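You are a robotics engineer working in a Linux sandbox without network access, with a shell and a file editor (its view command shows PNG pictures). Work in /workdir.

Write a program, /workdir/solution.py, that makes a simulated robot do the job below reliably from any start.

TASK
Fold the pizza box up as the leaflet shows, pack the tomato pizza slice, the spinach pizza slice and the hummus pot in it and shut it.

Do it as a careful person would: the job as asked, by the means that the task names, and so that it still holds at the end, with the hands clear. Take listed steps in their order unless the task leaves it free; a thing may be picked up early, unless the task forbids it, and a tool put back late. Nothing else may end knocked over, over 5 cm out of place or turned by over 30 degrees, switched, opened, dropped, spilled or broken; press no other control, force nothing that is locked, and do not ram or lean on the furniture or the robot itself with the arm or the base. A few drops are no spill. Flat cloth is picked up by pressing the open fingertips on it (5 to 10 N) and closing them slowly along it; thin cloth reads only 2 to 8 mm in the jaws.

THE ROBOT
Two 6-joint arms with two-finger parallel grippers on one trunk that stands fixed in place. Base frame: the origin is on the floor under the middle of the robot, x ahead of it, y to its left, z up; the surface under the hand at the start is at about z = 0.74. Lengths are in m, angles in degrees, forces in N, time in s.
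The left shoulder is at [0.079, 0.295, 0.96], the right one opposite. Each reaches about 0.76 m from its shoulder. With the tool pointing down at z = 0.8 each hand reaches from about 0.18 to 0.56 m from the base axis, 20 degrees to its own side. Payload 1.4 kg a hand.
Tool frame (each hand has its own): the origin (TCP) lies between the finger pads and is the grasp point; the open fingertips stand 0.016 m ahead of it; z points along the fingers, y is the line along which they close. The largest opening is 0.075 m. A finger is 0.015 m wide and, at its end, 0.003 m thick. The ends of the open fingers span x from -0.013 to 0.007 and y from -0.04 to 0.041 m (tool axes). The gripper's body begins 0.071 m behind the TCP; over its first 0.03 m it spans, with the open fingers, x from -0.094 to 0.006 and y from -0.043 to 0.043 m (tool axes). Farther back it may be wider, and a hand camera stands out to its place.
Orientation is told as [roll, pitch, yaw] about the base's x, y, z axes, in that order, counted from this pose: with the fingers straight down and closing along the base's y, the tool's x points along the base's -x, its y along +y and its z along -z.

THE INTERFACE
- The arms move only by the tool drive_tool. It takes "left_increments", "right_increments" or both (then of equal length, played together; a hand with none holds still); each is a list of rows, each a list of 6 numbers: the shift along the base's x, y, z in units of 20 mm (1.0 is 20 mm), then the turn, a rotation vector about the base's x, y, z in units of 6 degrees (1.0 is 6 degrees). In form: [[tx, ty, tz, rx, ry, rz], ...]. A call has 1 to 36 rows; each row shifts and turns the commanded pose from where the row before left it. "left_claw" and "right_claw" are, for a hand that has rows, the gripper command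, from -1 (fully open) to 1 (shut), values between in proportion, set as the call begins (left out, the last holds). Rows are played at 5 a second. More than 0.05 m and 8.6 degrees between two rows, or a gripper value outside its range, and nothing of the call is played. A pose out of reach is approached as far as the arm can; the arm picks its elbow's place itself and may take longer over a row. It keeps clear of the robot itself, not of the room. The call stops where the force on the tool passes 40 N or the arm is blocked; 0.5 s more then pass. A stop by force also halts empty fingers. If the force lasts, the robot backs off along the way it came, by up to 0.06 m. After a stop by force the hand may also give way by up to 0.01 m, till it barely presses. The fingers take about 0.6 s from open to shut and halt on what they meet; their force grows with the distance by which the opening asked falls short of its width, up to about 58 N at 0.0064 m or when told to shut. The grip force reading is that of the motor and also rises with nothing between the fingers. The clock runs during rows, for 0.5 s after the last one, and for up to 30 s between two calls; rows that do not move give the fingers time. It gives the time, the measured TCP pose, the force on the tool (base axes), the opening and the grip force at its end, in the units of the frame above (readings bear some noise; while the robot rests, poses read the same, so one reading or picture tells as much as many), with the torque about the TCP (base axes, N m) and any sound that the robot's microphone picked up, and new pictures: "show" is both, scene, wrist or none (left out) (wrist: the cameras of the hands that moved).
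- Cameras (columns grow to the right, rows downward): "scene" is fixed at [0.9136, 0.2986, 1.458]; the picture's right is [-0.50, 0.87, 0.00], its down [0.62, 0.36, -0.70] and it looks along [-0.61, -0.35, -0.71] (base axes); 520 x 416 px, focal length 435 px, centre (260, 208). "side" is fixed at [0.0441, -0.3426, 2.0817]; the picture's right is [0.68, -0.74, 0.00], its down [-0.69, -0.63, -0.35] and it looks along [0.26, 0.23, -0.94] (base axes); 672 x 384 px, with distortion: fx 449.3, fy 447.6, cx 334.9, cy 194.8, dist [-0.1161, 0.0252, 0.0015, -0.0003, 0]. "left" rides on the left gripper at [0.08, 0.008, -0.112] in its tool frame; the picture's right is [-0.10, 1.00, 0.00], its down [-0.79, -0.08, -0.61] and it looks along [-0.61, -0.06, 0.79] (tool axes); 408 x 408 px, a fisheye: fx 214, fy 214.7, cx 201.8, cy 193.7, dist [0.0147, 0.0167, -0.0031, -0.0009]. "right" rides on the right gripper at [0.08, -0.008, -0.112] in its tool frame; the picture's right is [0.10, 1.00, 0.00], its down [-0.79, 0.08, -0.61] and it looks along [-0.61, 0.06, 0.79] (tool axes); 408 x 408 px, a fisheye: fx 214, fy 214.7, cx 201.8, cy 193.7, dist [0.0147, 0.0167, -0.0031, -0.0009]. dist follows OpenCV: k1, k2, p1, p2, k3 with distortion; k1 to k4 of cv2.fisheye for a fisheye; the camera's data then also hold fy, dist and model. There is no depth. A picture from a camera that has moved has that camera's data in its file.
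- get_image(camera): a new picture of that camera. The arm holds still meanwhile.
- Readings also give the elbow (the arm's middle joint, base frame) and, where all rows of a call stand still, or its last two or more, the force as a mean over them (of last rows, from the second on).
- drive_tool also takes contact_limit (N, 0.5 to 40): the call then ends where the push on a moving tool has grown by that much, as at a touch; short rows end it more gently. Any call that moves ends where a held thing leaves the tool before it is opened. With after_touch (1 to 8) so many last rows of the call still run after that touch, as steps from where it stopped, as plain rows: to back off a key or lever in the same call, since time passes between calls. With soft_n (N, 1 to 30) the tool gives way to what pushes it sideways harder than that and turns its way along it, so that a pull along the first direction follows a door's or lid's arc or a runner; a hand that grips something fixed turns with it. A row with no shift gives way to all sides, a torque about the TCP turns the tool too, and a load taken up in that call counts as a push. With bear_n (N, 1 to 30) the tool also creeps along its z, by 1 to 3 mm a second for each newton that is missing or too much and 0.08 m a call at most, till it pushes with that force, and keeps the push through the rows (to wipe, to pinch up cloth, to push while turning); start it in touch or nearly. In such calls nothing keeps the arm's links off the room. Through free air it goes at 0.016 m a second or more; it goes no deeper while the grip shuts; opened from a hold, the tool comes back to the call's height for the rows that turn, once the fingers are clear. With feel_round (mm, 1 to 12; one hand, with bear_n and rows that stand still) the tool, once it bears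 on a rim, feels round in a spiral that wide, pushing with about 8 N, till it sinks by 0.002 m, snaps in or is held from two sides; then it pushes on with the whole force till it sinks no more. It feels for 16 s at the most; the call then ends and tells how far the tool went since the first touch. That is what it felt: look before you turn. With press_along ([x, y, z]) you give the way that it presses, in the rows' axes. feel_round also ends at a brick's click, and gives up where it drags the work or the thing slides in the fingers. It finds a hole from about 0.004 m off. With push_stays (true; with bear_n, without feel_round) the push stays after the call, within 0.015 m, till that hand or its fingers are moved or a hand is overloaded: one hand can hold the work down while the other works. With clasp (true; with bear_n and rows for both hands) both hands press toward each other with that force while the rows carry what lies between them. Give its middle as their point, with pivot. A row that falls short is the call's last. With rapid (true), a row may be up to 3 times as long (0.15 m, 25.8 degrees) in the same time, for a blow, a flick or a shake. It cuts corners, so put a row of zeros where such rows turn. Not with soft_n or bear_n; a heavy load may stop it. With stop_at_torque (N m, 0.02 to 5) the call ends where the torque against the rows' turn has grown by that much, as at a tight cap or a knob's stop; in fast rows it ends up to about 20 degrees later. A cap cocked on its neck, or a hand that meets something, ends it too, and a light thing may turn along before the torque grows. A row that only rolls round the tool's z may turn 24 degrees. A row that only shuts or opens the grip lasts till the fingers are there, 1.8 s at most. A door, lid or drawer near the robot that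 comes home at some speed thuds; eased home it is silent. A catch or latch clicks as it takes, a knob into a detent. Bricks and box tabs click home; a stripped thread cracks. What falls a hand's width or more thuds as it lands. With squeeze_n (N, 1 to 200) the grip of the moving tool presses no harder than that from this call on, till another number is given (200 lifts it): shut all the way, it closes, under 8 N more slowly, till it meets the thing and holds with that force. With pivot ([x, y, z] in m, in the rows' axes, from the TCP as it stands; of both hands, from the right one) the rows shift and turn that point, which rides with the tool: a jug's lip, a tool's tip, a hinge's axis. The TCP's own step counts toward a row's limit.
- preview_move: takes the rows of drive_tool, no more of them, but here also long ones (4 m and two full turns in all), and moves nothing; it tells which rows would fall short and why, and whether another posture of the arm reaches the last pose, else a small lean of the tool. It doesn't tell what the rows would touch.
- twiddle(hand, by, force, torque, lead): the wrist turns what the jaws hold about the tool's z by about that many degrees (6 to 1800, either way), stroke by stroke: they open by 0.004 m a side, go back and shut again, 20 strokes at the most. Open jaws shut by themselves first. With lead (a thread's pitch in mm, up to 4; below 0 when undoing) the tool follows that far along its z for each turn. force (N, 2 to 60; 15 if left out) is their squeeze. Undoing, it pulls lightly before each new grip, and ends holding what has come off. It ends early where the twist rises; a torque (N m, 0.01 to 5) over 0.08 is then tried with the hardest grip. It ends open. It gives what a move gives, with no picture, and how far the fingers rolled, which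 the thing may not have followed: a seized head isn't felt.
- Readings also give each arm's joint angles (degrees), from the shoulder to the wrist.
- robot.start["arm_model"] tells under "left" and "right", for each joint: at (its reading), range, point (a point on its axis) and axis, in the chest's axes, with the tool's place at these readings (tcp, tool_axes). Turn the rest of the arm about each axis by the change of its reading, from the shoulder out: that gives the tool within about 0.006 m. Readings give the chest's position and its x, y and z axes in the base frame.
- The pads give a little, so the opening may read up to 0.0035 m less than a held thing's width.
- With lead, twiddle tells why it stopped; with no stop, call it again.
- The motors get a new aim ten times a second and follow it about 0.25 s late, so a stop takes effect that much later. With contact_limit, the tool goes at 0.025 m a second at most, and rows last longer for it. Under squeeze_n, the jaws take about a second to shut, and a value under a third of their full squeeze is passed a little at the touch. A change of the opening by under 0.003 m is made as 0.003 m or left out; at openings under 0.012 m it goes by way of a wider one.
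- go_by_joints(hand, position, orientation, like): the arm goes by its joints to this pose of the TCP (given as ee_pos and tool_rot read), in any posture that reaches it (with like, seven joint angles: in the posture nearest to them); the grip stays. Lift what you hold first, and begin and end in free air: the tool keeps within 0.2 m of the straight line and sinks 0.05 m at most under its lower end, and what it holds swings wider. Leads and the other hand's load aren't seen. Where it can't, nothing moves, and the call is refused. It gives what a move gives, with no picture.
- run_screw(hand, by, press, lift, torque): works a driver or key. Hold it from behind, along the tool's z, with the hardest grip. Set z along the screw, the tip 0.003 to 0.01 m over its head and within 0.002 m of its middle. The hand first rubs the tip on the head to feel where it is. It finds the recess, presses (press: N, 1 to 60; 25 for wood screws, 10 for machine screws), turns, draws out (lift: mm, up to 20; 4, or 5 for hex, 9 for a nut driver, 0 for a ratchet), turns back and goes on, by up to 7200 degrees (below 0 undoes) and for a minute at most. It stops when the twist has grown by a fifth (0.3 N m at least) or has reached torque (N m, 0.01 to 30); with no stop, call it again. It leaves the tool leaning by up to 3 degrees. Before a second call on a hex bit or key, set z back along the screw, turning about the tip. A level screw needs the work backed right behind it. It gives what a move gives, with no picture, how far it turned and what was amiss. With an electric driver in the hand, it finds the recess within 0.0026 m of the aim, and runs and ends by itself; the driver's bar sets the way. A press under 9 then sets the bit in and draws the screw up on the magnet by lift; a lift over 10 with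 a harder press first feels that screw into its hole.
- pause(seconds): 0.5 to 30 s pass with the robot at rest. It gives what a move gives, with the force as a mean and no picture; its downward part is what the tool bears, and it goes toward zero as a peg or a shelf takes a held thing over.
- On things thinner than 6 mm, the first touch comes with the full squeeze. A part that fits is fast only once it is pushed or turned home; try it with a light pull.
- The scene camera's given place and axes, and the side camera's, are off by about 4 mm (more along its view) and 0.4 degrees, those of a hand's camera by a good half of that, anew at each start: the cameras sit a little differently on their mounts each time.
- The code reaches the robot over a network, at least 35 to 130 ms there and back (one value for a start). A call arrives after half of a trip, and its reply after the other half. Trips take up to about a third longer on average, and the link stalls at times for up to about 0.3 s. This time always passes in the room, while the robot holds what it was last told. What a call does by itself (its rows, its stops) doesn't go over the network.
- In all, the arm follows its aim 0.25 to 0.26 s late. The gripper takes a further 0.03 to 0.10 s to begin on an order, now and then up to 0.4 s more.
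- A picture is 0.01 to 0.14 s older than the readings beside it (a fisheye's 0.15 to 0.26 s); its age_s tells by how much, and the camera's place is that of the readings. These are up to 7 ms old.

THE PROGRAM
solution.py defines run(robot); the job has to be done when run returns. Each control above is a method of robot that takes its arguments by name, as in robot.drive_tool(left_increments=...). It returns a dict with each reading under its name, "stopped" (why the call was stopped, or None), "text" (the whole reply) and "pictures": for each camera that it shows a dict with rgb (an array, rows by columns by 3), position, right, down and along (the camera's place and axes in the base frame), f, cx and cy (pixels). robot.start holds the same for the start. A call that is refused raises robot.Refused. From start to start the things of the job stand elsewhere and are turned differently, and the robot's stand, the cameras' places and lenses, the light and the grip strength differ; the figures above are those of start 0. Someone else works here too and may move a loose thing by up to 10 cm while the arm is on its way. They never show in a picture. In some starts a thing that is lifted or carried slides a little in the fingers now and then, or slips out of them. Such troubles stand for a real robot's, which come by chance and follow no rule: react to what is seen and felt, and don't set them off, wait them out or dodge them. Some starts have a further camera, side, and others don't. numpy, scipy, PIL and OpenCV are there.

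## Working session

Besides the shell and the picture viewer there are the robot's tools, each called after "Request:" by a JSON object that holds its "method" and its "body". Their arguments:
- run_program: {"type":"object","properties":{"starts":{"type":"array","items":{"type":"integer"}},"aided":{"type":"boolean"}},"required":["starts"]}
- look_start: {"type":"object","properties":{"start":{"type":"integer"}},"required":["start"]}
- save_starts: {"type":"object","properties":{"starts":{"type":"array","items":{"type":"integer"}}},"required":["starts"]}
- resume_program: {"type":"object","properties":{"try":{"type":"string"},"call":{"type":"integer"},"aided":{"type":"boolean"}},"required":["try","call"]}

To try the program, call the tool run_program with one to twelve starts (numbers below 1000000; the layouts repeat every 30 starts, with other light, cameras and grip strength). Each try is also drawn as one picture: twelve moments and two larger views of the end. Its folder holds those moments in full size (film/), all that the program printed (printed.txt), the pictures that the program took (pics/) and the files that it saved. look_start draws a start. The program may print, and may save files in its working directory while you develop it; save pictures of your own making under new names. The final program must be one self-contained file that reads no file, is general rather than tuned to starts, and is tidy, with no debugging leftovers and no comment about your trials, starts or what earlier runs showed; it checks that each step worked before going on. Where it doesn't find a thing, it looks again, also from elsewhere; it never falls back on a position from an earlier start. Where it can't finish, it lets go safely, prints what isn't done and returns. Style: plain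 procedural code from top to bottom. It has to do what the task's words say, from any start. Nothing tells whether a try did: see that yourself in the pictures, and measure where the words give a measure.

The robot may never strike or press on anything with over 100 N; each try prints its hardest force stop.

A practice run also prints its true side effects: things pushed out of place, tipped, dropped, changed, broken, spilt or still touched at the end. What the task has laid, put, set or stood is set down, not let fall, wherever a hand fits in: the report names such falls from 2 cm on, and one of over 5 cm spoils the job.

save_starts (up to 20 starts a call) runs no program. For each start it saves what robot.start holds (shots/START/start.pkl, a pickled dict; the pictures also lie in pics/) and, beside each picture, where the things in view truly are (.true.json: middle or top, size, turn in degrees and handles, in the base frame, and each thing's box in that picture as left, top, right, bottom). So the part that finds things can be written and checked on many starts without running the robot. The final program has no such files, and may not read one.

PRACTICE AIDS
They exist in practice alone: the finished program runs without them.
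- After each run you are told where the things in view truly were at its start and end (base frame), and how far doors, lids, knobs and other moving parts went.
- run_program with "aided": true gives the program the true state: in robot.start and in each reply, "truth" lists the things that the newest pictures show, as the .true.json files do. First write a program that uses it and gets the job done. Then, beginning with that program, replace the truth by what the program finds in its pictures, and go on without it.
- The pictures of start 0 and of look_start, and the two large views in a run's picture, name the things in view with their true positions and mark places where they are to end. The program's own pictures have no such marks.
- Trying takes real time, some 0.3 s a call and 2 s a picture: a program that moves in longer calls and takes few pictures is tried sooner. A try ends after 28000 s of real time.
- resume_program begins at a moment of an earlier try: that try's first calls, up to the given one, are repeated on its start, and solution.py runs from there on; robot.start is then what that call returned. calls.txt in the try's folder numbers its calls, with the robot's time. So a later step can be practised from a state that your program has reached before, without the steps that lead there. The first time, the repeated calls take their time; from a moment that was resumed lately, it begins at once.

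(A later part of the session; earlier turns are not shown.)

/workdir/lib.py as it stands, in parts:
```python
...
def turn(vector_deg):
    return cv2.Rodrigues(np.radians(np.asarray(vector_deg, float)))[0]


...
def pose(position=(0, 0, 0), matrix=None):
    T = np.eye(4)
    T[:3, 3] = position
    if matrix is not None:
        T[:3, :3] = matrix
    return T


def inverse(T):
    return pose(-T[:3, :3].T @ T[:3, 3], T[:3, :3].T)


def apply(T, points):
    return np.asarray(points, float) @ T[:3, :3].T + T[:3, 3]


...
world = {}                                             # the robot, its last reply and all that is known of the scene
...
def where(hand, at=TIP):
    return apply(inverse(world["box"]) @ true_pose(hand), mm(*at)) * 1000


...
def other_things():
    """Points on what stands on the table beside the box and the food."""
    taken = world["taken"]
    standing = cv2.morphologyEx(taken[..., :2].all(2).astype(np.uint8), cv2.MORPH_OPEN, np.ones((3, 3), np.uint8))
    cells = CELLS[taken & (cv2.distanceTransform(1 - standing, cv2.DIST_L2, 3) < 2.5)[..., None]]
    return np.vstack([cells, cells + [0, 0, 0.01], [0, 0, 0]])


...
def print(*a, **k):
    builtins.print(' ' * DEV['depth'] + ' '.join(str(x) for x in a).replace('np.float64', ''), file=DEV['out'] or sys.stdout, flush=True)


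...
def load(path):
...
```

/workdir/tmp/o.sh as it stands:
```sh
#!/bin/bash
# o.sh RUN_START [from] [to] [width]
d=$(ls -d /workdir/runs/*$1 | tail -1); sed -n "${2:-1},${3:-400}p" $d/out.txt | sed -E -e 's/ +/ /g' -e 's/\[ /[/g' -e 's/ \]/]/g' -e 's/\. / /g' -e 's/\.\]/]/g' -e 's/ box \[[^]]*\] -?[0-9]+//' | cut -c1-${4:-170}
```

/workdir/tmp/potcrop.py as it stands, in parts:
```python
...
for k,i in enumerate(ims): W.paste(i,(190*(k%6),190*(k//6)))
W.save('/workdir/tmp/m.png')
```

```bash
cd /workdir && cat tmp/dr.py; cat tmp/q.sh; ls runs/121_start83 | head -40; tmp/q.sh 121_start83 "grip\|touch rating\|dragged\|saved\|MISSED\|aside" 60 170
```

```text
import pickle,sys,numpy as np
np.set_printoptions(suppress=True,precision=1,linewidth=200)
L=pickle.load(open(f'/workdir/runs/{sys.argv[1]}/log.pkl','rb'))
c0=L[int(sys.argv[2])]['call']; print('joints',L[int(sys.argv[2])]['views'][0].get('joints'), L[int(sys.argv[2])]['true_box'][:2,3]*1000, L[int(sys.argv[2])]['box'][:2,3]*1000)
for r in pickle.load(open(f'/workdir/runs/{sys.argv[1]}/drive.pkl','rb')):
    if c0<r['call']<=c0+int(sys.argv[3]):
        print(r['call'],r['hand'][0],'went',(r['went'][:3]*1000).round(1),np.degrees(r['went'][3:]).round(1),'gap',(r['gap']-r['went'][:3]*1000).round(0),'lead',r['lead'],'F',np.array(r['force']),len(r['rows']),r['line'][-1],(r['stopped'] or '')[25:45])
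#!/bin/bash
# q.sh RUN_START pattern [lines] [width]: quiet log from the first match on
/workdir/tmp/o.sh $1 1 2000 ${4:-170} | sed -n "/$2/,\$p" | grep -v "^ *look#.* err \[[^]]*\] -\?[0-9.]* *$" | grep -v " [lr] at \|^ *gap\|^saved\|^ *! .*same" | sed -E 's/; the command.*//; s/\(the reading.*//; s/stopped in row [0-9]+ //; s/ corr (\[[^]]*\] ?)+//' | uniq | head -${3:-60}
01_survey.pkl
02_raise_near_side.pkl
03_raise_far_side.pkl
04_fold_ears.pkl
05_fold_front.pkl
06_raise_lid_parts.pkl
07_stand_back.pkl
08_pack_next.pkl
09_pack_next.pkl
10_pack_next.pkl
11_pack_next.pkl
12_pack_next.pkl
13_shut_lid.pkl
calls.txt
drive.pkl
film
film.png
food.pkl
log.pkl
out.txt
pics
printed.txt
solution.py
> raise_near_side 
 station start 0.400 -0.185 -23 cost 6, here 200
 > slide_blank 
 > press_down right -20 -25 8
 > first_lift near side 0 5
 pinched 1.6, inner finger at [-2 1.8 4.1]
 rolled [(1.6), (1.3), (0.8), (-1.3), (-3.9), (-4.6), (-4.6)]
 > press_down left 0 60 25
 look#6 left 0.64err [2 0] 1.3 {ns: 16} 
 > sweep near side -35 155
 swept to 155 lever 36 extra 1.9
 look#8 right 0.81err [4 -1] -0.1 {ns: 92, nfe: -32, nbe: -32} 
> raise_far_side 
 station sides 0.380 -0.198 8 cost 3, here 23
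 > carry_box 
 look#10 right,scene,side 0.84err [4 -1] -0.2 {ns: 89} 
 > first_lift far side 0 5
 pinched 1.1, inner finger at [-2.2 2 5.1]
 STOPPED (right hand): the held thing left the tool
 rolled [(0.8), (0.3), (-3.6), (-49.1)]
 > first_lift far side 0
 look#12 right 0.58err [1 -0] 0.2 {fs: 5} 
 pinched 6.5, inner finger at [-8.2 0.2 4.4]
 rolled [(6.0), (5.5), (-3.6), (-4.4), (-4.4), (-4.4), (-5.7)]
 > first_lift inner 0 5
 look#13 right 0.72err [5 -1] -0.4 {fs: 19} 
 pinched 5.7, inner finger at [-3.9 1.7 3.5]
 rolled [(5.5), (5.2), (4.9), (2.6), (2.1), (1.6), (-2.6)]
 > press_down left -45 50 25
 look#14 left 0.71err [3 -1] 1.4 {inner: 13} 
 > sweep far side -35 155
 swept to 155 lever 37 extra 1.7
 look#16 right 0.79err [8 2] 0.9 {fbe: -14, fs: 88, ffe: -14} 
> fold_ears 
 station ears 0.390 -0.173 4 cost 2, here 5
 > carry_box 
 > press_down left 55 172 16
 > twist_ear far back ear
 look#20 right 0.70err [5 0] 0.4 {top: -4, inner: 6} OFF {bend: 12/2}
 look#21 right 0.76err [5 1] 0.2 {front: -2, fbe: 84} OFF {bend: 10/2}
 > twist_ear near back ear
 look#22 right 0.79err [6 3] -0.0 OFF {bend: 10/2}
 look#23 right 0.85err [5 1] 0.2 {nbe: 84, front: 0} OFF {bend: 8/0}
 > twist_ear near front ear
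 look#24 right 0.82err [3 -2] -0.0 OFF {bend: 7/0}
 look#25 right 0.84err [6 -3] 0.2 {nfe: 84} OFF {bend: 7/0}
 > twist_ear far front ear
 look#26 right 0.73err [7 -1] 0.0 OFF {bend: 6/0}
 look#27 right 0.86err [3 -2] 0.4 {front: -4, ffe: 79} OFF {ffe: 87/79}
> fold_front 
 station front 0.340 -0.173 4 cost 34, here 289
 > carry_box 
 look#28 right 0.83err [6 -3] 0.5 {front: -1, top: -1, inner: 10} OFF {ffe: 85/79}
 station front 0.340 -0.173 4 cost 32, here 88
 > press_down right -10 -35 22
 > scoop 
 look#32 left,right 0.87err [3 -0] 1.4 {front: 29, top: 3, inner: 28, fs: 82} OFF {fs: 87/82}
 > prebend 
 NOTE left hand out of reach, approached as far as the arm can: row 5 (row 5: the arm would meet the robot's body; short by 0.01 m and 4.0 degrees)
 look#34 left,right 0.91err [3 -0] 1.2 {top: 49, inner: 21} 
```

```bash
cd /workdir && tmp/q.sh 121_start83 "^> pack_next" 150 190 | grep -v "^   *tip\|rise" | sed -n 28,110p
```

```text
 touch -0.0 after 1
 > put tomato pizza slice 7
 look#65 left 0.82err [-2 -18] 0.6 OFF {back: 40/36}
 in hand [-1.2 2.2] 0.73 was -4.1 to [-21 -38]
 touch 0.4 after 1
 look#66 left 0.87err [1 -17] 0.7 OFF {back: 40/36}
 t [-18.9 -37.1] -90
> pack_next 
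 > fetch spinach pizza slice
 grip -0.5 [566 76.7] 87 0
 > draw_in spinach pizza slice
 touch rating 10.3 ('left', array([-0., -0., 0])) z [0.47, -0.21, -0.86] x [-0.78, 0.35, -0.52]
 touch -8.0 after 2
 tip [-7.3 -1.1 2.2] J3 80
 tip [-20.1 -0.1 2.7] J3 84
 tip [-31.2 -0.7 2.7] J3 87
 tip [-40.9 -0.6 3.2] J3 91
 tip [-53.6 -0.3 3.6] J3 95
 dragged [-53.2 0 0] tip [509.3 68.2 751.6] true [0.517, 0.078, 0.747]
 grip 6.3 [519.9 64.5] 87 0
 > pick spinach pizza slice 0
 touch -1.0 after 1
 > put spinach pizza slice 0
 in hand [4.3 1.5] 0.76 was 1.2 to [-26 29]
 touch -3.7 after 1
 t [-19.2 -36.9] -91
 s [-29.8 29.1] 89
> pack_next 
 > fetch hummus pot
 grip -0.4 [720 187.2] -15 31
 > draw_in hummus pot
 touch rating -1.1 ('left', array([4.3, 2.6, -0])) z [0.58, -0.1, -0.81] x [0.17, 0.99, -0.0]
 touch -8.9 after 2
 tip [-8 -8.6 2.2] J3 50
 tip [-19.5 -15.1 2.6] J3 55
 tip [-29.4 -21.1 2.6] J3 60
 tip [-38.5 -26 2.9] J3 65
 tip [-45 -30 3.3] J3 68
 tip [-49.5 -35.7 4.8] J3 72
 tip [-61.4 -43 4] J3 75
 dragged [-66.5 -39.9 0] tip [659.8 150.5 757.8] true [0.67, 0.161, 0.75]
 grip -0.6 [670.3 156.8] 0 31
 > draw_in hummus pot
 touch rating 1.1 ('left', array([3.5, 3.5, -0])) z [0.58, 0.07, -0.81] x [-0.48, -0.77, -0.42]
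 food#27 hummus 0.55 MISSED err [1 -4]
 food#28 hummus 1.17 err [2 -1]
 grip -0.5 [672.5 160] -15 27
 > draw_in hummus pot
 touch rating -0.8 ('left', array([4.3, 2.6, -0])) z [0.5, -0.11, -0.86] x [0.22, 0.97, -0.0]
 touch -8.5 after 2
 tip [-7.4 -7.4 2.1] J3 64
 tip [-19.4 -13.5 2.7] J3 69
 tip [-21.6 -16 4.2] J3 72
 tip [-30.9 -23.2 3.8] J3 75
 tip [-40.2 -30.1 4] J3 78
 tip [-49.5 -36.6 4.4] J3 81
 tip [-58.9 -42.7 4.5] J3 83
 dragged [-66.5 -39.9 0] tip [615.2 124.8 758.5] true [0.642, 0.145, 0.75]
 grip -0.4 [644.3 137.6] -30 31
 > draw_in hummus pot
 touch rating 6.4 ('left', array([5., -0., -0])) z [0.59, 0.05, -0.81] x [-0.81, -0.06, -0.59]
 touch -7.6 after 2
 tip [-9.6 -1.4 2.1] J3 64
 tip [-19.1 -0.3 2.4] J3 68
 tip [-27.9 -0.2 2.6] J3 73
 dragged [-26.6 0 0] tip [610.5 137.7 756] true [0.612, 0.148, 0.75]
 food#32 hummus 0.41 MISSED err [-1 -9]
 food#33 hummus 1.36 err [4 -2]
 grip 11.1 [616 146.5] 15 31
 > pick hummus pot 31
 food#35 hummus 0.35 MISSED err [-27 27]
 food#36 hummus 0.12 MISSED err [105 -111]
 food#37 hummus 1.34 err [4 -2]
 grip 11.1 [616 146.5] 15 31
 > pick hummus pot 31
 food#39 hummus 0.30 MISSED err [-23 -10]
 food#40 hummus 0.14 MISSED err [34 -18]
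 food#41 hummus 1.34 err [4 -2]
 grip 11.1 [616 146.5] 15 31
 > pick hummus pot 31
 food#43 hummus 0.43 MISSED err [-7 -9]
 food#44 hummus 0.14 MISSED err [48 -16]
 food#45 hummus 1.37 err [4 -2]
```

```bash
cd /workdir && cat src/dev.py
```

```text
# ================================================================ development only
import pickle, builtins, time, traceback, functools, copy, sys
np.set_printoptions(suppress=True, linewidth=200, precision=1)
TRUE = {'pizza box right side': 'near side', 'pizza box left side': 'far side', 'pizza box right front ear': 'near front ear',
        'pizza box left front ear': 'far front ear', 'pizza box right back ear': 'near back ear', 'pizza box left back ear': 'far back ear',
        'pizza box front wall': 'front', 'pizza box wall top': 'top', 'pizza box inner wall': 'inner', 'pizza box back wall': 'back',
        'pizza box lid': 'lid', 'pizza box lid flap': 'flap', 'pizza box right lid wing': 'near wing', 'pizza box left lid wing': 'far wing'}
DEV = {'angles': {}, 'things': {}, 'log': [], 'base': 0, 'shown': {}, 'out': None, 'peek': 0, 'depth': 0}


def print(*a, **k):
    builtins.print(' ' * DEV['depth'] + ' '.join(str(x) for x in a).replace('np.float64', ''), file=DEV['out'] or sys.stdout, flush=True)


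def abbr(k):
    return ''.join(w[0] for w in k.split()) if ' ' in k else k


def take_truth(reply):
    for t in reply.get('truth', []):
        if t['name'] in TRUE:
            DEV['angles'][TRUE[t['name']]] = t['now']
        else:
            DEV['things'][t['name']] = t


def true_box():
    b = DEV['things'].get('pizza box')
    return None if b is None else pose([*b['centre'][:2], 0.74], turn([0, 0, b['yaw'] - 180]))


class Spy:
    def __init__(self, robot):
        self.robot, self.start, self.Refused = robot, robot.start, robot.Refused

    def __getattr__(self, name):
        def call(**k):
            before = world.get('reply')
            reply = getattr(self.robot, name)(**k)
            take_truth(reply)
            if name == 'drive_tool':
                for h in HANDS:
                    if h + '_increments' in k:
                        rows = np.array(k[h + '_increments'])
                        gap = pose_error(world[h]['command'], read_pose(before, h))
                        q = np.array(before[h + '_joint angles'])[JOINTS]
                        rec = dict(call=ncall(), hand=h, gap=gap[:3] * 1000, turn=np.degrees(gap[3:]), lead=solve(h, world[h]['command'], q)[0] - q, rows=rows,
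                                   went=pose_error(read_pose(reply, h), read_pose(before, h)), stopped=reply.get('stopped'), force=reply[h + '_force'], push=world[h]['push'].copy(),
                                   line=[f'{f.name}:{f.lineno}' for f in traceback.extract_stack()[-7:-1] if f.name not in ('g', 'play', 'follow')], dt=reply['t'] - before['t'])
                        DEV.setdefault('drive', []).append(rec)
                        if reply.get('stopped'):
                            print('gap', rec['gap'], 'turn', rec['turn'], 'lead', rec['lead'], 'steps', (np.linalg.norm(rows[:, :3], axis=1) * 20).round(0), rec['line'][-2:])
            if reply.get('stopped'):
                print('STOPPED', reply['stopped'][:90])
            for l in reply.get('text', '').split('\n'):
                if 'reach' in l or 'itself' in l or 'clear' in l or l.startswith('heard'):
                    print('NOTE', l[:170])
            return reply
        return call


def ncall():
    return DEV['base'] + DEV['robot']._n - 1


def changes():
    out = {}
    for k, v in DEV['angles'].items():
        if abs(v - DEV['shown'].get(k, 0)) > 1.9:
            DEV['shown'][k] = v
            out[abbr(k)] = round(v)
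    return str(out).replace("'", '') if out else ''


def slim(view):
    return {k: copy.copy(v) for k, v in view.items() if k not in ('light', 'free', 'shade', 'brown')}


def fat(v):
    return dict(v, **make_view(v['picture'], v['pose'], v['centre'], v['covariance'], v.get('table', world.get('near edge', 0))))


def box_error():
    B = true_box()
    if B is None:
        return ''
    E = inverse(B) @ world['box']
    t = DEV['things']['pizza box']
    return f"box {t['centre'][:2]} {(t['yaw']) % 360 - 180:.0f} err {(E[:2, 3] * 1000).round(0)} {heading(E):.1f}" + (f" tilt {t['tilt']}" if t['tilt'] > 1 else '')


_look = look


def look(*cameras, **k):
    before = {h: true_pose(h) for h in HANDS}
    prior = dict(box=world['box'], angles=dict(world['angles']), doubts=dict(world['doubts']), play=dict(world['play']), cameras=dict(world['cameras']))
    DEV['given'] = []
    try:
        views = _look(*cameras, **k)
    except Halted as e:
        print(f"look#{len(DEV['log'])} {','.join(cameras)} {world['share']:.2f} {e}")
        DEV['log'].append(dict(views=DEV['given'][:len(cameras)], given=DEV['given'], prior=prior, box=world['box'], angles=dict(world['angles']), true_box=true_box(),
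                               true_angles=dict(DEV['angles']), things=copy.deepcopy(DEV['things']), call=ncall(), kw=k))
        raise
    off = {abbr(n): f"{world['angles'][n]:.0f}/{v:.0f}" for n, v in DEV['angles'].items() if abs(world['angles'][n] - v) > 4 and n not in ('top', 'inner')}
    bend = DEV['angles'].get('top', 0) + DEV['angles'].get('inner', 0)
    if DEV['angles'] and abs(bend - front_bend()) > 4:
        off['bend'] = f"{front_bend():.0f}/{bend:.0f}"
    corr = ' '.join(str((pose_error(true_pose(h), before[h])[:3] * 1000).round(0)) for h in cameras if h in HANDS)
    seen = changes() if DEV['angles'] else str({abbr(n): round(v) for n, v in world['angles'].items() if abs(v - prior['angles'][n]) > 2 or n in prior['doubts']}).replace("'", '')
    print(f"look#{len(DEV['log'])} {','.join(cameras)} {world['share']:.2f} corr {corr} {box_error()} {seen}", 'OFF ' + str(off).replace("'", '') if off else '')
    DEV['log'].append(dict(views=[slim(v) for v in views], given=DEV['given'], prior=prior, box=world['box'], angles=dict(world['angles']), true_box=true_box(),
                           true_angles=dict(DEV['angles']), things=copy.deepcopy(DEV['things']), call=ncall(), kw=k))
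    return views


_choose = choose_station


def choose_station(stage, things):
    B, cost = _choose(stage, things)
    if B is not world['box']:
        print(f"station {stage} {B[0, 3]:.3f} {B[1, 3]:.3f} {heading(B):.0f} cost {cost:.0f}, here {station_cost(stage, world['box'], things, np.inf):.0f}")
    return B, cost


_take_view = take_view


def take_view(camera, *a, **k):
    view = _take_view(camera, *a, **k)
    DEV.setdefault('given', []).append(slim(view))
    return view


_find_food = find_food


def find_food(name, views, near=None, reach=0.34):
    keep = []
    global search_food
    plain = search_food
    def spy(*a):
        keep.append(plain(*a)); return keep[-1]
    search_food = spy
    try:
        ok = _find_food(name, views) if near is None else _find_food(name, views, near, reach)
    finally:
        search_food = plain
    T, score = keep[-1]
    t = DEV['things'].get(name)
    err = '' if t is None else f"err {((T[:2, 3] - t['centre'][:2]) * 1000).round(0)}" + ('' if name == POT else f" {(heading(T) - t['yaw'] + 180) % 360 - 180:.0f}")
    if not ok or score < 0.65 or near is None or t and name != POT and abs((heading(T) - t['yaw'] + 180) % 360 - 180) > 90:
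        print(f"food#{len(DEV.setdefault('food', []))} {name[:6]} {score:.2f} {'' if ok else 'MISSED'} {err}")
    DEV.setdefault('food', []).append(dict(name=name, views=[slim(v) for v in views], near=near, T=T, score=score, true=copy.deepcopy(t), box=world['box']))
    return ok


def food_truth():
    B = true_box()
    out = []
    for n in FOOD_SIZE:
        t = DEV['things'].get(n)
        if t:
            p = apply(inverse(B), t['centre']) * 1000
            out.append(f"{n[0]} {p.round(0)} {(t['yaw'] - heading(B)) % 180:.0f}" + (f" tilt {t['tilt']}" if t['tilt'] else ''))
    return ' | '.join(out)


def peek(hand, tag='', at=TIP):
    if DEV['peek']:
        world['robot'].get_image(camera='scene' if DEV['peek'] > 1 else hand)
    r = world['reply']
    B = true_box()
    if B is not None and np.linalg.norm(B[:2, 3] - DEV.get('was', B)[:2, 3]) > 0.0025 or B is not None and 'was' not in DEV:
        tag = f"(box {(B[:2, 3] * 1000).round(0)} {heading(B):.0f}) " + tag
        DEV['was'] = B
    print(f"{tag} {hand[0]} at {where(hand, at).round(1)} F {(world[hand]['push'][:3] @ world['box'][:3, :3]).round(1)} w {opening(hand):.1f}/{r[hand + '_grasp_force']:.0f} {changes()}")


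def save(name):
    state = {k: v for k, v in world.items() if k != 'robot'}
    pickle.dump(dict(world=state, call=ncall(), angles=DEV['angles'], things=DEV['things']), open(name + '.pkl', 'wb'))
    print('saved', name, 'at call', ncall(), 't', world['reply']['t'])


def load(path):
    import glob
    robot = world['robot']
    found = [pickle.load(open(p, 'rb')) for p in glob.glob('/workdir/runs/' + path + '.pkl')]
    s = min(found, key=lambda s: sum(np.abs(np.array(s['world']['reply'][h + '_ee_pos']) - robot.start[h + '_ee_pos']).sum() for h in HANDS))
    world.update(s['world'])
    for h in HANDS:
        world[h].setdefault('adrift', False)
    world.setdefault('packed', {})
    world.setdefault('idle drags', 0)
    world.setdefault('attempts', [])
    world.update(robot=robot, reply=robot.start)
    DEV.update(base=s['call'], angles=s['angles'], things=s['things'], shown=dict(s['angles']))


def traced(f, keep):
    @functools.wraps(f)
    def g(*a, **k):
        args = ' '.join(str(x) for x in a if isinstance(x, (str, int)))
        print('>', f.__name__, args)
        DEV['depth'] += 1
        try:
            result = f(*a, **k)
        except Exception as e:
            print('!', type(e).__name__, e)
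            raise
        finally:
            DEV['depth'] -= 1
        if keep:
            n = DEV['count'] = DEV.get('count', 0) + 1
            save(f'{n:02d}_' + (f.__name__ + '_' + args).strip('_').replace(' ', '_'))
        return result
    return g


for _n in 'survey raise_near_side raise_far_side fold_ears fold_front raise_lid_parts stand_back pack_next shut_lid'.split():
    if _n in globals():
        globals()[_n] = traced(globals()[_n], True)
for _n in 'clear_hands carry_box slide_blank first_lift press_down sweep twist_ear scoop prebend roll seat raise_back fetch lower_lid tuck pick put draw_in lay_aside'.split():
    if _n in globals():
        globals()[_n] = traced(globals()[_n], False)


def dev_run(robot):
    DEV.update(out=open('out.txt', 'w'), robot=robot)
    t0 = time.time()
    take_truth(robot.start)
    start_arms(Spy(robot))
    try:
        script()
    except BaseException:
        print(traceback.format_exc()[-1500:])
    finally:
        print(f'end: call {ncall()} t {world["reply"]["t"]} real {time.time() - t0:.0f} s cpu {time.process_time():.0f} s')
        pickle.dump(DEV['log'], open('log.pkl', 'wb'))
        pickle.dump(DEV.get('food', []), open('food.pkl', 'wb'))
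        pickle.dump(DEV.get('drive', []), open('drive.pkl', 'wb'))
```

```bash
cd /workdir && cat > tmp/rack.py <<'EOF'
import pickle,sys,json,glob,numpy as np,re,os
run=sys.argv[1]
d=f'/workdir/runs/{run}'
F=pickle.load(open(d+'/food.pkl','rb'))
L=pickle.load(open(d+'/log.pkl','rb'))
print([ (k) for k in L[-1]['things']])
last=None
for i,l in enumerate(L):
    for k,t in l['things'].items():
        if 'rack' in k or 'block' in k:
            s=(tuple(np.round(t['centre'][:2],3)),round(t['yaw']))
            if s!=last: print(i,l['call'],k,s,t.get('size'))
            last=s
            break
EOF
python3 tmp/rack.py 121_start83; ls runs/121_start83/pics | tail -60 | tr '\n' ' '; tmp/q.sh 121_start83 "^> pack_next" 250 190 | grep -v "^   *tip\|rise" | sed -n 111,150p
```

```text
['pizza box', 'tomato pizza slice', 'pizza box inside', 'spinach pizza slice', 'hummus pot', 'pan support', 'small enamel disc', 'drying block', 'small flame crown', 'enamel ring', 'large flame crown']
0 10 drying block ((np.float64(0.525), np.float64(0.208)), -90) [0.06, 0.176, 0.024]
69 894 drying block ((np.float64(0.472), np.float64(0.194)), -109) [0.06, 0.176, 0.024]
890_left.json 890_left.png 900_left.json 900_left.png 902_left.json 902_left.png 909_left.json 909_left.png 911_left.json 911_left.png 912_scene.json 912_scene.png 913_side.json 913_side.png 915_left.json 915_left.png 917_left.json 917_left.png 919_left.json 919_left.png 920_scene.json 920_scene.png 921_side.json 921_side.png 923_left.json 923_left.png 927_left.json 927_left.png 929_left.json 929_left.png 930_scene.json 930_scene.png 931_side.json 931_side.png 933_left.json 933_left.png 943_left.json 943_left.png 945_left.json 945_left.png 946_scene.json 946_scene.png 947_side.json 947_side.png 949_left.json 949_left.png 951_left.json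 951_left.png 956_left.json 956_left.png 963_left.json 963_left.png 966_left.json 966_left.png 975_left.json 975_left.png 977_left.json 977_left.png 980_right.json 980_right.png  grip 11.1 [616 146.5] 15 31
 > draw_in hummus pot
 touch rating 4.8 ('left', array([5., -0., -0])) z [0.51, 0.04, -0.86] x [-0.08, 1.0, -0.0]
 touch -7.9 after 2
 tip [-2.9 -1.3 2.8] J3 74
 tip [-7 -2.9 5.2] J3 79
 tip [-18.4 -3.9 4.6] J3 82
 dragged [-26.6 0 0] tip [600.3 148.6 759.3] true [0.609, 0.148, 0.75]
 grip 12.7 [611.3 140.6] 15 31
 > pick hummus pot 31
 food#49 hummus 0.27 MISSED err [11 -20]
 food#50 hummus 0.19 MISSED err [3 -38]
 food#51 hummus 1.30 err [4 -1]
 grip 13.3 [612.8 147.2] 15 31
 > pick hummus pot 31
 food#53 hummus 0.26 MISSED err [-8 -24]
 food#54 hummus 0.19 MISSED err [-12 -40]
 food#55 hummus 1.29 err [4 0]
 grip 13.4 [612.8 148] 15 31
 > pick hummus pot 31
 food#57 hummus 0.27 MISSED err [-5 -24]
 food#58 hummus 0.25 MISSED err [-16 -9]
 food#59 hummus 1.30 err [4 -1]
 grip 13.3 [612.8 147.2] 15 31
 > draw_in hummus pot
 touch rating 7.3 ('left', array([5., -0., -0])) z [0.44, 0.03, -0.9] x [-0.08, 1.0, -0.0]
 touch -8.0 after 2
 tip [-7.5 -0.4 2] J3 69
 tip [-18.9 0.6 2.1] J3 73
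 tip [-27.1 1.1 2.3] J3 77
 dragged [-26.6 0 0] tip [585.6 154.5 756.6] true [0.58, 0.152, 0.75]
 food#62 hummus 1.49 err [4 -1]
 t [-19.4 -37] -91
 s [-29.3 28.3] 89
> pack_next 
 > fetch hummus pot
 grip 9.5 [584.2 151.2] -45 27
 > pick hummus pot 27
 food#65 hummus 0.62 err [-6 -4]
 food#67 hummus 0.63 err [12 -16]
```

```bash
cd /workdir && ls runs/121_start83/pics | sort -n | tr '\n' ' ' | grep -o "8[0-9][0-9]_[a-z]*.png" | tr '\n' ' '; cat > tmp/pics.py <<'EOF'
import sys,cv2,numpy as np
run=sys.argv[1]; ims=[]
for n in sys.argv[2:]:
    im=cv2.imread(f'/workdir/runs/{run}/pics/{n}.png'); im=cv2.resize(im,(int(im.shape[1]*408/im.shape[0]),408)); cv2.putText(im,n,(5,18),0,0.6,(0,0,255),2); ims.append(im)
rows=[ims[i:i+3] for i in range(0,len(ims),3)]
W=max(sum(i.shape[1] for i in r) for r in rows)
out=np.vstack([np.pad(np.hstack(r),((0,0),(0,W-sum(i.shape[1] for i in r)),(0,0))) for r in rows])
cv2.imwrite('/workdir/tmp/m.png',out)
EOF
python3 - <<'EOF'
import pickle,numpy as np
np.set_printoptions(suppress=True,precision=1,linewidth=200)
for r in pickle.load(open('/workdir/runs/121_start83/drive.pkl','rb')):
    if 800<r['call']<=894:
        print(r['call'],r['hand'][0],'went',(r['went'][:3]*1000).round(0),'gap',(r['gap']-r['went'][:3]*1000).round(0),'F',np.array(r['force']),len(r['rows']),r['line'][-2:],(r['stopped'] or '')[25:45])
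EOF
```

```text
807_left.png 811_left.png 813_left.png 814_scene.png 815_side.png 817_left.png 836_left.png 840_left.png 850_left.png 852_left.png 853_scene.png 854_side.png 856_left.png 863_left.png 865_left.png 866_scene.png 867_side.png 869_left.png 871_left.png 873_left.png 874_scene.png 875_side.png 877_left.png 884_left.png 886_left.png 887_scene.png 888_side.png 890_left.png 802 l went [-12.  -3. -37.] gap [-2. -0. -8.] F [ 3.4 -0.6  1.7] 8 ['pick:2023', 'move:866'] 
803 l went [1. 0. 2.] gap [ 5. -3. 16.] F [ 0.2  0.5 -2.2] 3 ['pick:2024', 'settle:895'] 
804 l went [ 0. -0.  0.] gap [ 5. -2. 16.] F [ 3.1 -2.  -2.9] 3 ['pick:2024', 'settle:895'] 
805 l went [ 0. -0.  0.] gap [ 5. -2. 16.] F [ 6.5 -1.9 -2.7] 3 ['pick:2024', 'settle:895'] 
806 l went [-0. -1.  0.] gap [ 4. -3. 15.] F [ 3.3 -1.5 -1.8] 3 ['pick:2024', 'settle:895'] 
807 l went [0. 1. 0.] gap [ 5.  1. 16.] F [ 2.2 -0.3 -2. ] 3 ['pick:2024', 'settle:895'] 
809 l went [-326.   12.  181.] gap [-7.  0. -0.] F [ 4.6 -2.   0.7] 19 ['approach:946', 'move:866'] 
813 l went [ 337.   -9. -148.] gap [ -3.   5. -17.] F [0.1 0.1 2.7] 19 ['approach:946', 'move:866'] 
815 l went [-11.  -4. -32.] gap [ -4.   1. -12.] F [ 2.1 -0.1  2.5] 8 ['pick:2023', 'move:866'] 
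817 l went [-327.   13.  178.] gap [-7.  1. -0.] F [ 5.1 -1.7  2.4] 19 ['approach:946', 'move:866'] 
821 l went [ 339.   -8. -145.] gap [ -4.   4. -19.] F [-0.2 -0.2  3.1] 19 ['approach:946', 'move:866'] 
823 l went [-13.  -2. -39.] gap [-2. -1. -7.] F [ 1.7 -1.   0.8] 8 ['pick:2023', 'move:866'] 
824 l went [1. 0. 2.] gap [ 4. -5. 17.] F [ 3.5 -0.5 -2.6] 3 ['pick:2024', 'settle:895'] 
825 l went [0. 1. 0.] gap [ 5. -3. 17.] F [ 5.3 -1.  -2.6] 3 ['pick:2024', 'settle:895'] 
826 l went [ 0. -2.  1.] gap [ 8. -5. 20.] F [-0.9  0.6 -3.6] 3 ['pick:2024', 'settle:895'] 
827 l went [0. 0. 0.] gap [ 5. -2. 16.] F [ 5.6 -1.7 -2.7] 3 ['pick:2024', 'settle:895'] 
828 l went [0. 0. 0.] gap [ 5. -2. 15.] F [ 2.2 -1.4 -2.4] 3 ['pick:2024', 'settle:895'] 
830 l went [-326.   12.  182.] gap [-7. -0. -0.] F [ 5.8 -1.8  2.8] 19 ['approach:946', 'move:866'] 
834 l went [ 339.   -6. -125.] gap [ -3.   1. -18.] F [-0.2 -0.6  3.8] 24 ['approach:946', 'move:866'] 
836 l went [ -2.  -3. -49.] gap [ -5.  -2. -15.] F [-2.4  0.8  2.6] 7 ['draw_in:1995', 'move:866'] 
837 l went [  2.  -1. -12.] gap [ -5.   1. -17.] F [ 0.4 -0.1  3. ] 7 ['touch_down:1926', 'move:866'] 
838 l went [ -5.   1. -10.] gap [-18.   2. -31.] F [-3.1  1.6  5.1] 6 ['draw_in:1997', 'touch_down:1929'] 
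839 l went [ 1.  0. -1.] gap [-17.   2. -37.] F [-1.7  0.6  8. ] 6 ['draw_in:1997', 'touch_down:1929'] 
840 l went [-4. -1.  2.] gap [-34.   5. -27.] F [13.  -2.9  2.7] 5 ['take:2151', 'draw_in:2002'] 
841 l went [-5. -1.  2.] gap [-39.   7. -27.] F [14.4 -3.6  0. ] 5 ['take:2151', 'draw_in:2002'] 
842 l went [-12.  -1.  -1.] gap [-36.   8. -23.] F [11.8 -3.5 -0.4] 5 ['take:2151', 'draw_in:2002'] 
843 l went [3. 1. 5.] gap [ 4. -3. 19.] F [-0.5  0.8 -3.5] 8 ['draw_in:2007', 'let_up:1278'] 
844 l went [-3.  1. 49.] gap [ 4. -5. 21.] F [ 1.4  0.8 -4.2] 7 ['let_up:1279', 'move:866'] 
846 l went [19. -5. -9.] gap [ -3.   2. -17.] F [-2.5  0.5  3.4] 28 ['approach:946', 'move:866'] 
848 l went [-11.   1. -34.] gap [ 2. -2.  5.] F [ 8.6 -2.6 -1.1] 8 ['pick:2023', 'move:866'] 
849 l went [-0.  0.  1.] gap [ 5. -4. 16.] F [ 6.9 -1.6 -2.5] 3 ['pick:2024', 'settle:895'] 
850 l went [-0. -0.  1.] gap [ 4. -5. 16.] F [ 3.7 -1.  -3.1] 3 ['pick:2024', 'settle:895'] 
851 l went [0. 1. 0.] gap [ 5. -4. 16.] F [ 6.4 -1.4 -2.8] 3 ['pick:2024', 'settle:895'] 
852 l went [-1. -2.  0.] gap [ 5. -5. 16.] F [-1.8  1.1 -3.2] 3 ['pick:2024', 'settle:895'] 
853 l went [1. 1. 0.] gap [ 8. -4. 16.] F [ 3.8 -1.  -2.6] 3 ['pick:2024', 'settle:895'] 
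855 l went [-320.   13.  183.] gap [-7. -1. -1.] F [ 4.5 -0.7  2.1] 19 ['approach:946', 'move:866'] 
859 l went [ 333.   -9. -147.] gap [ -3.   4. -20.] F [ 0.3 -0.7  3.8] 19 ['approach:946', 'move:866'] 
861 l went [-10.  -3. -31.] gap [ -4.  -0. -17.] F [1.9 0.7 3.2] 8 ['pick:2023', 'move:866'] 
863 l went [-323.   11.  177.] gap [-7. -0. -2.] F [ 4.7 -2.2  2.8] 19 ['approach:946', 'move:866'] 
867 l went [ 330.   -7. -152.] gap [ -1.   3. -16.] F [ 1.2 -1.7  2. ] 19 ['approach:946', 'move:866'] 
869 l went [-10.  -6. -30.] gap [ -3.   0. -13.] F [ 3.1 -0.3  2.1] 7 ['pick:2023', 'move:866'] 
870 l went [ 7. -1.  8.] gap [ 1.  1. -1.] F [-3.6  2.6 -1.6] 3 ['pick:2024', 'settle:895'] 
871 l went [-5.  1. -6.] gap [-3. -1. -5.] F [ 4.4 -2.1  0.2] 3 ['pick:2024', 'settle:895'] 
873 l went [-324.   12.  179.] gap [-6. -1. -2.] F [ 3.2 -0.9  0.8] 19 ['approach:946', 'move:866'] 
877 l went [ 338.   -7. -128.] gap [ -2.   2. -18.] F [ 0.7 -0.2  2.8] 24 ['approach:946', 'move:866'] 
879 l went [ -6.  -1. -47.] gap [ -4.  -1. -16.] F [-1.7  2.   3.3] 7 ['draw_in:1995', 'move:866'] 
880 l went [  2.  -1. -12.] gap [ -5.   2. -18.] F [0.2 0.8 2.8] 7 ['touch_down:1926', 'move:866'] 
881 l went [-3.  0. -9.] gap [-14.   3. -28.] F [ 0.2 -0.2  4.8] 6 ['draw_in:1997', 'touch_down:1929'] 
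882 l went [-0.  0. -1.] gap [-18.   3. -38.] F [-5.6  2.5  7.5] 6 ['draw_in:1997', 'touch_down:1929'] 
883 l went [-9.  0.  1.] gap [-30.   3. -26.] F [ 9.  -3.9  3.2] 5 ['take:2151', 'draw_in:2002'] 
884 l went [-12.   1.  -0.] gap [-28.   2. -24.] F [ 8.7 -3.   2.4] 5 ['take:2151', 'draw_in:2002'] 
885 l went [-9.  1.  0.] gap [-28.   2. -23.] F [ 8.9 -2.7  2.7] 5 ['take:2151', 'draw_in:2002'] 
886 l went [0. 2. 4.] gap [ 7. -5. 19.] F [-1.1  0.1 -3.7] 8 ['draw_in:2007', 'let_up:1278'] 
887 l went [ 0. -1. 54.] gap [ 5. -5. 19.] F [ 0.8  0.5 -4.3] 8 ['let_up:1279', 'move:866'] 
889 l went [-302.    4.  138.] gap [-6.  1. -2.] F [ 3.6 -2.1  2.8] 24 ['approach:946', 'move:866'] 
893 l went [  77. -192. -105.] gap [ 1. -0. -8.] F [-5.8  9.2 -1.3] 13 ['approach:946', 'move:866'] 
```

```bash
cd /workdir && ls runs/121_start83/pics | sort -n | tr '\n' ' ' | grep -o "7[0-9][0-9]_[a-z]*.png" | tr '\n' ' '; python3 tmp/pics.py 121_start83 811_left 814_scene 817_left 853_scene 874_scene 887_scene
```

```text
702_left.png 711_left.png 719_left.png 722_left.png 740_left.png 742_left.png 755_left.png 757_left.png 761_left.png 770_left.png 773_left.png 785_left.png 788_left.png 
```

View /workdir/tmp/m.png

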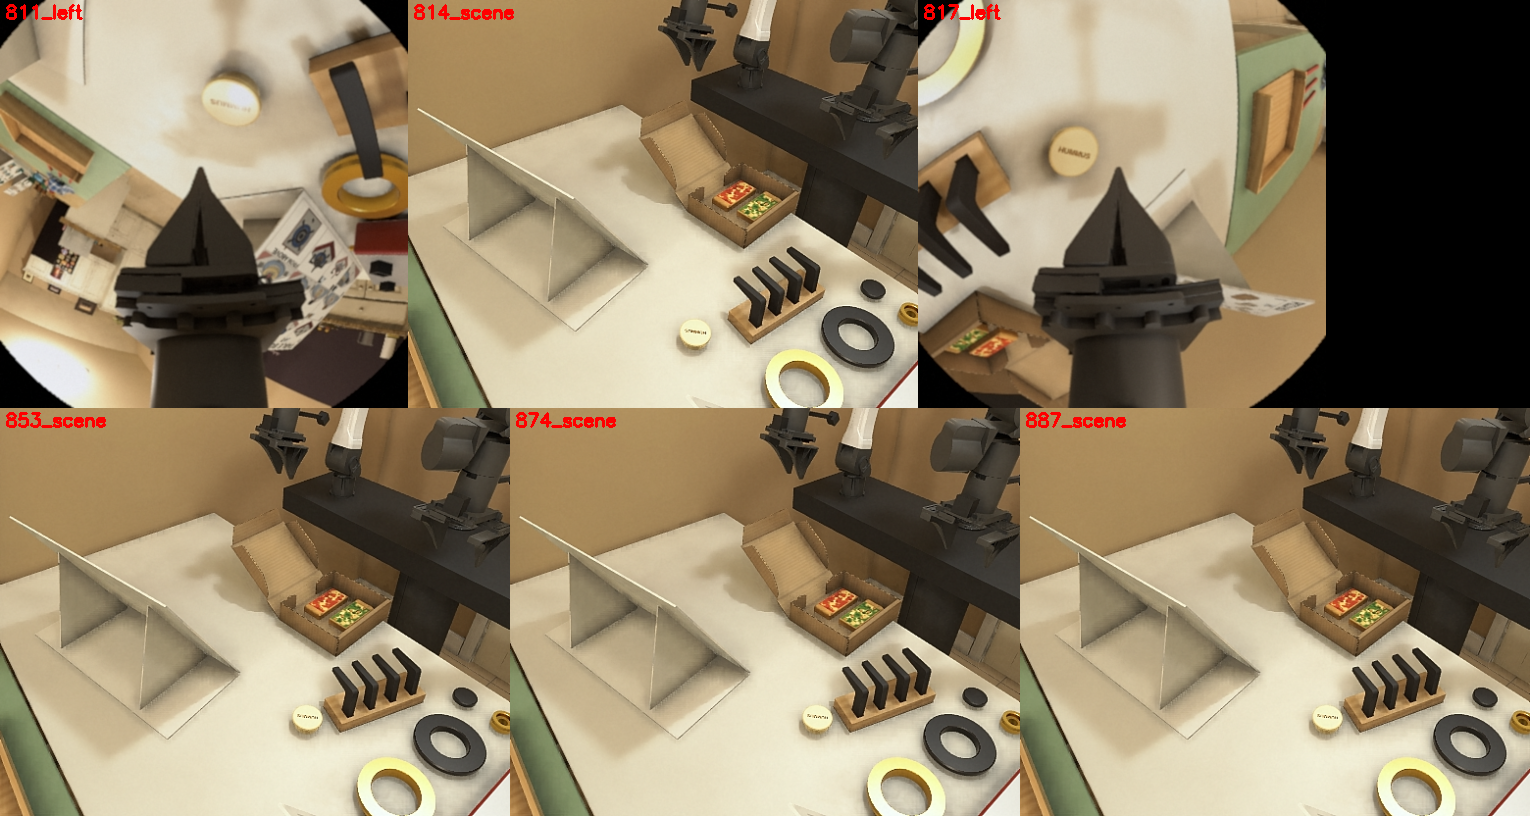

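```bash
cd /workdir && python3 - <<'EOF'
import pickle,numpy as np,json,glob
np.set_printoptions(suppress=True,precision=3,linewidth=200)
for f in sorted(glob.glob('shots/23/pics/*scene*.true.json')+glob.glob('shots/23/*scene*.true.json'))[:1]:
    d=json.load(open(f))
    for t in (d if isinstance(d,list) else d.get('things',d)):
        if 'pizza' not in t['name']: print({k:v for k,v in t.items() if k!='box'})
s=pickle.load(open('runs/121_start83/09_pack_next.pkl','rb'))
print(s['call'])
tk=s['world']['taken']
xs=np.arange(0.15,0.8,0.01); ys=np.arange(0.06,0.5,0.01)
h=np.where(tk.any(2),7-np.argmax(tk[...,::-1],2),0)
print('    '+''.join(str(int(round(y*100))%10) for y in ys))
for i in range(25,62): print(f'{xs[i]*100:3.0f} '+''.join('.' if v==0 else str(v) for v in h[i]))
EOF
ls shots | tr '\n' ' '
```

```text
{'name': 'hummus pot', 'centre': [0.717, 0.188, 0.75], 'size': [0.052, 0.052, 0.021], 'yaw': -47.0, 'tilt': 0, 'foot_top_z': [0.74, 0.761]}
{'name': 'small flame crown', 'centre': [0.348, 0.362, 0.75], 'size': [0.038, 0.038, 0.02], 'yaw': -90.0, 'tilt': 0, 'foot_top_z': [0.74, 0.76]}
687
    67890123456789012345678901234567890123456789
 40 .................57...........775...431.....
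 41 ................5577..........77....43......
 42 ................56777.........77....531.....
 43 ..............7754777.........77....431.....
 44 .............67774776.........76....43......
 45 ............6666652666..............43......
 46 ...........55666752.5...............43......
 47 ...........55565553...........77....431.....
 48 ...........44666543...........77....431.....
 49 ............6666643.77........777...431.....
 50 ............7766652..7...7.....77....31.....
 51 ...........57666653......77....67....31.....
 52 ...........77466552.....677777.66....31.....
 53 ...........77666542.....477777666....3......
 54 ...........666666532....447777666....3......
 55 ...........66566652.....336667666....3......
 56 ...........5556655344...226666666....3......
 57 .............665552.....1116155665...31.....
 58 ............3666552....1...1114465...31.....
 59 ...........55555552....1.....33235...31.....
 60 ...........55555552.....333.3322225..31.....
 61 .............444452.....333..22222...31.....
 62 .............144411......332222222.5..1.....
 63 ..............1141........22222211....1.....
 64 ..........................22221111....1.....
 65 ...........................2221111..........
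 66 ...........................112111...........
 67 ............................1111............
 68 .............................1..............
 69 ............................................
 70 ............................................
 71 ...........................................2
 72 ............................................
 73 ............................................
 74 ............................................
 75 ............................................
 76 ............................................
0 1 10 11 12 13 14 15 16 17 18 19 2 20 21 22 23 24 25 26 27 28 29 3 4 5 6 7 8 9 
```

```bash
cd /workdir && python3 - <<'EOF'
import pickle,numpy as np,json,glob
np.set_printoptions(suppress=True,precision=3,linewidth=200)
L=pickle.load(open('runs/121_start83/log.pkl','rb'))
for i in (0,1,2,68,69):
  for k,t in L[i]['things'].items():
    if 'support' in k or 'block' in k: print(i,{k:v for k,v in t.items() if k!='box'})
import collections
seen=collections.defaultdict(set)
for f in glob.glob('shots/*/pics/*.true.json'):
    d=json.load(open(f))
    for t in (d if isinstance(d,list) else d.get('things',d)):
        if 'foot_top_z' in t and 'pizza' not in t['name']: seen[t['name']].add((tuple(t['size']),t['foot_top_z'][1]))
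for k,v in seen.items(): print(k,sorted(v)[:4])
EOF
```

```text
0 {'name': 'pan support', 'centre': [0.459, 0.194, 0.781], 'size': [0.068, 0.012, 0.074], 'yaw': 90.0, 'tilt': 2, 'foot_top_z': [0.743, 0.82]}
0 {'name': 'drying block', 'centre': [0.525, 0.208, 0.752], 'size': [0.06, 0.176, 0.024], 'yaw': -90.0, 'tilt': 0, 'foot_top_z': [0.74, 0.764]}
1 {'name': 'pan support', 'centre': [0.503, 0.194, 0.781], 'size': [0.068, 0.012, 0.074], 'yaw': 90.0, 'tilt': 2, 'foot_top_z': [0.743, 0.82]}
1 {'name': 'drying block', 'centre': [0.525, 0.208, 0.752], 'size': [0.06, 0.176, 0.024], 'yaw': -90.0, 'tilt': 0, 'foot_top_z': [0.74, 0.764]}
2 {'name': 'pan support', 'centre': [0.591, 0.194, 0.781], 'size': [0.068, 0.012, 0.074], 'yaw': 90.0, 'tilt': 2, 'foot_top_z': [0.743, 0.82]}
2 {'name': 'drying block', 'centre': [0.525, 0.208, 0.752], 'size': [0.06, 0.176, 0.024], 'yaw': -90.0, 'tilt': 0, 'foot_top_z': [0.74, 0.764]}
68 {'name': 'pan support', 'centre': [0.591, 0.194, 0.781], 'size': [0.068, 0.012, 0.074], 'yaw': 90.0, 'tilt': 3, 'foot_top_z': [0.743, 0.82]}
68 {'name': 'drying block', 'centre': [0.525, 0.208, 0.752], 'size': [0.06, 0.176, 0.024], 'yaw': -90.0, 'tilt': 0, 'foot_top_z': [0.74, 0.764]}
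69 {'name': 'pan support', 'centre': [0.446, 0.187, 0.78], 'size': [0.068, 0.012, 0.074], 'yaw': 71.0, 'tilt': 6, 'foot_top_z': [0.74, 0.82]}
69 {'name': 'drying block', 'centre': [0.472, 0.194, 0.752], 'size': [0.06, 0.176, 0.024], 'yaw': -109.0, 'tilt': 0, 'foot_top_z': [0.74, 0.764]}
hummus pot [((0.052, 0.052, 0.021), 0.761)]
small flame crown [((0.038, 0.038, 0.02), 0.76)]
enamel ring [((0.114, 0.114, 0.015), 0.755)]
small enamel disc [((0.042, 0.042, 0.015), 0.755)]
burner body [((0.23, 0.295, 0.096), 0.836)]
pan support [((0.068, 0.012, 0.074), 0.82)]
drying block [((0.06, 0.176, 0.024), 0.764)]
large flame crown [((0.112, 0.112, 0.021), 0.761)]
```

```bash
cd /workdir && cat > tmp/mapq.py <<'EOF'
import sys,glob,pickle,numpy as np
sys.path.insert(0,'/workdir')
import lib
from lib import *
np.set_printoptions(suppress=True,precision=0,linewidth=200)
for d in sorted(glob.glob('runs/'+sys.argv[1])):
    L=pickle.load(open(d+'/log.pkl','rb'))
    b=next((l['things']['drying block'] for l in L if 'drying block' in l['things']),None)
    sup=next((l['things']['pan support'] for l in L if 'pan support' in l['things']),None)
    if not b or not sup: continue
    B=pose([*b['centre'][:2],0.74],turn([0,0,b['yaw']]))
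    o=apply(inverse(B),sup['centre'])
    sg=np.sign(o[0])
    tips=apply(B,np.array([[o[0]+sg*0.034,y,0.075] for y in (-0.066,-0.022,0.022,0.066)]))
    out=[]
    fs=sorted(glob.glob(d+'/[0-9]*.pkl'))
    for f in (fs[0],fs[-1]):
        s=pickle.load(open(f,'rb'))
        world.update(s['world'])
        tr=cKDTree(other_things())
        out.append(tr.query(tips)[0]*1000)
    print(d[5:],b['centre'][:2],b['yaw'],(o*1000).round(0),*out)
EOF
python3 tmp/mapq.py '12[01]_start*'
```

```text
120_start30 [0.425, 0.308] -90.0 [ 14. -66.  41.] [1. 3. 3. 5.] [11. 12. 12. 10.]
120_start31 [0.475, 0.258] -90.0 [ 14. -22.  41.] [5. 6. 3. 5.] [5. 9. 6. 5.]
120_start32 [0.525, 0.158] -90.0 [ 14. -22.  41.] [1. 3. 3. 1.] [1. 3. 3. 1.]
120_start48 [0.525, 0.258] -90.0 [ 14. -66.  41.] [ 5.  7. 10. 11.] [ 5. 10. 12. 11.]
120_start52 [0.475, 0.358] -90.0 [ 14. -22.  41.] [10. 10. 10. 10.] [10. 10. 10. 16.]
120_start54 [0.575, 0.208] -90.0 [ 14. -66.  41.] [5. 6. 3. 5.] [ 5. 18.  3. 23.]
120_start55 [0.525, 0.208] -90.0 [ 14. -22.  41.] [ 1.  3.  3. 19.] [ 5.  6.  3. 26.]
120_start56 [0.475, 0.258] -90.0 [ 14. -22.  41.] [1. 3. 3. 1.] [5. 3. 3. 1.]
120_start57 [0.475, 0.258] -90.0 [ 14. -22.  41.] [ 1.  6. 10. 10.] [10. 10. 10. 10.]
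120_start58 [0.475, 0.258] -90.0 [ 14. -22.  41.] [ 1.  7.  6. 21.] [ 1.  7. 10. 21.]
120_start59 [0.525, 0.258] -90.0 [ 14. -22.  41.] [ 1.  3.  3. 23.] [ 1.  3.  3. 23.]
120_start63 [0.425, 0.258] -90.0 [14. 22. 41.] [1. 6. 3. 5.] [1. 6. 3. 5.]
121_start46 [0.475, 0.258] -90.0 [ 14. -22.  41.] [1. 3. 3. 1.] [1. 3. 3. 1.]
121_start49 [0.575, 0.208] -90.0 [ 14. -66.  41.] [ 1.  3.  7. 16.] [10. 10. 10. 16.]
121_start50 [0.525, 0.308] -90.0 [ 14. -66.  41.] [ 1.  6.  3. 10.] [10.  6.  3. 10.]
121_start65 [0.425, 0.308] -90.0 [ 14. -22.  41.] [1. 3. 3. 5.] [10. 10.  6.  5.]
121_start66 [0.575, 0.208] -90.0 [ 14. -66.  41.] [ 1.  3.  3. 11.] [ 1.  3. 12. 33.]
121_start67 [0.525, 0.158] -90.0 [ 14. -66.  41.] [1. 3. 3. 1.] [20. 12. 10. 22.]
121_start71 [0.475, 0.258] -90.0 [ 14. -22.  41.] [ 1.  3.  3. 28.] [ 1.  3.  3. 32.]
121_start72 [0.475, 0.308] -90.0 [14. 22. 41.] [1. 3. 3. 1.] [1. 3. 3. 5.]
121_start73 [0.575, 0.208] -90.0 [ 14. -66.  41.] [1. 6. 3. 5.] [1. 6. 3. 5.]
121_start78 [0.525, 0.258] -90.0 [ 14. -66.  41.] [ 1.  7. 10. 10.] [10. 12. 12. 10.]
121_start83 [0.525, 0.208] -90.0 [ 14. -66.  41.] [ 1.  7.  9. 10.] [21. 20. 39. 76.]
121_start89 [0.525, 0.258] -90.0 [ 14. -22.  41.] [ 1.  3.  3. 28.] [10. 10. 10. 28.]
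```

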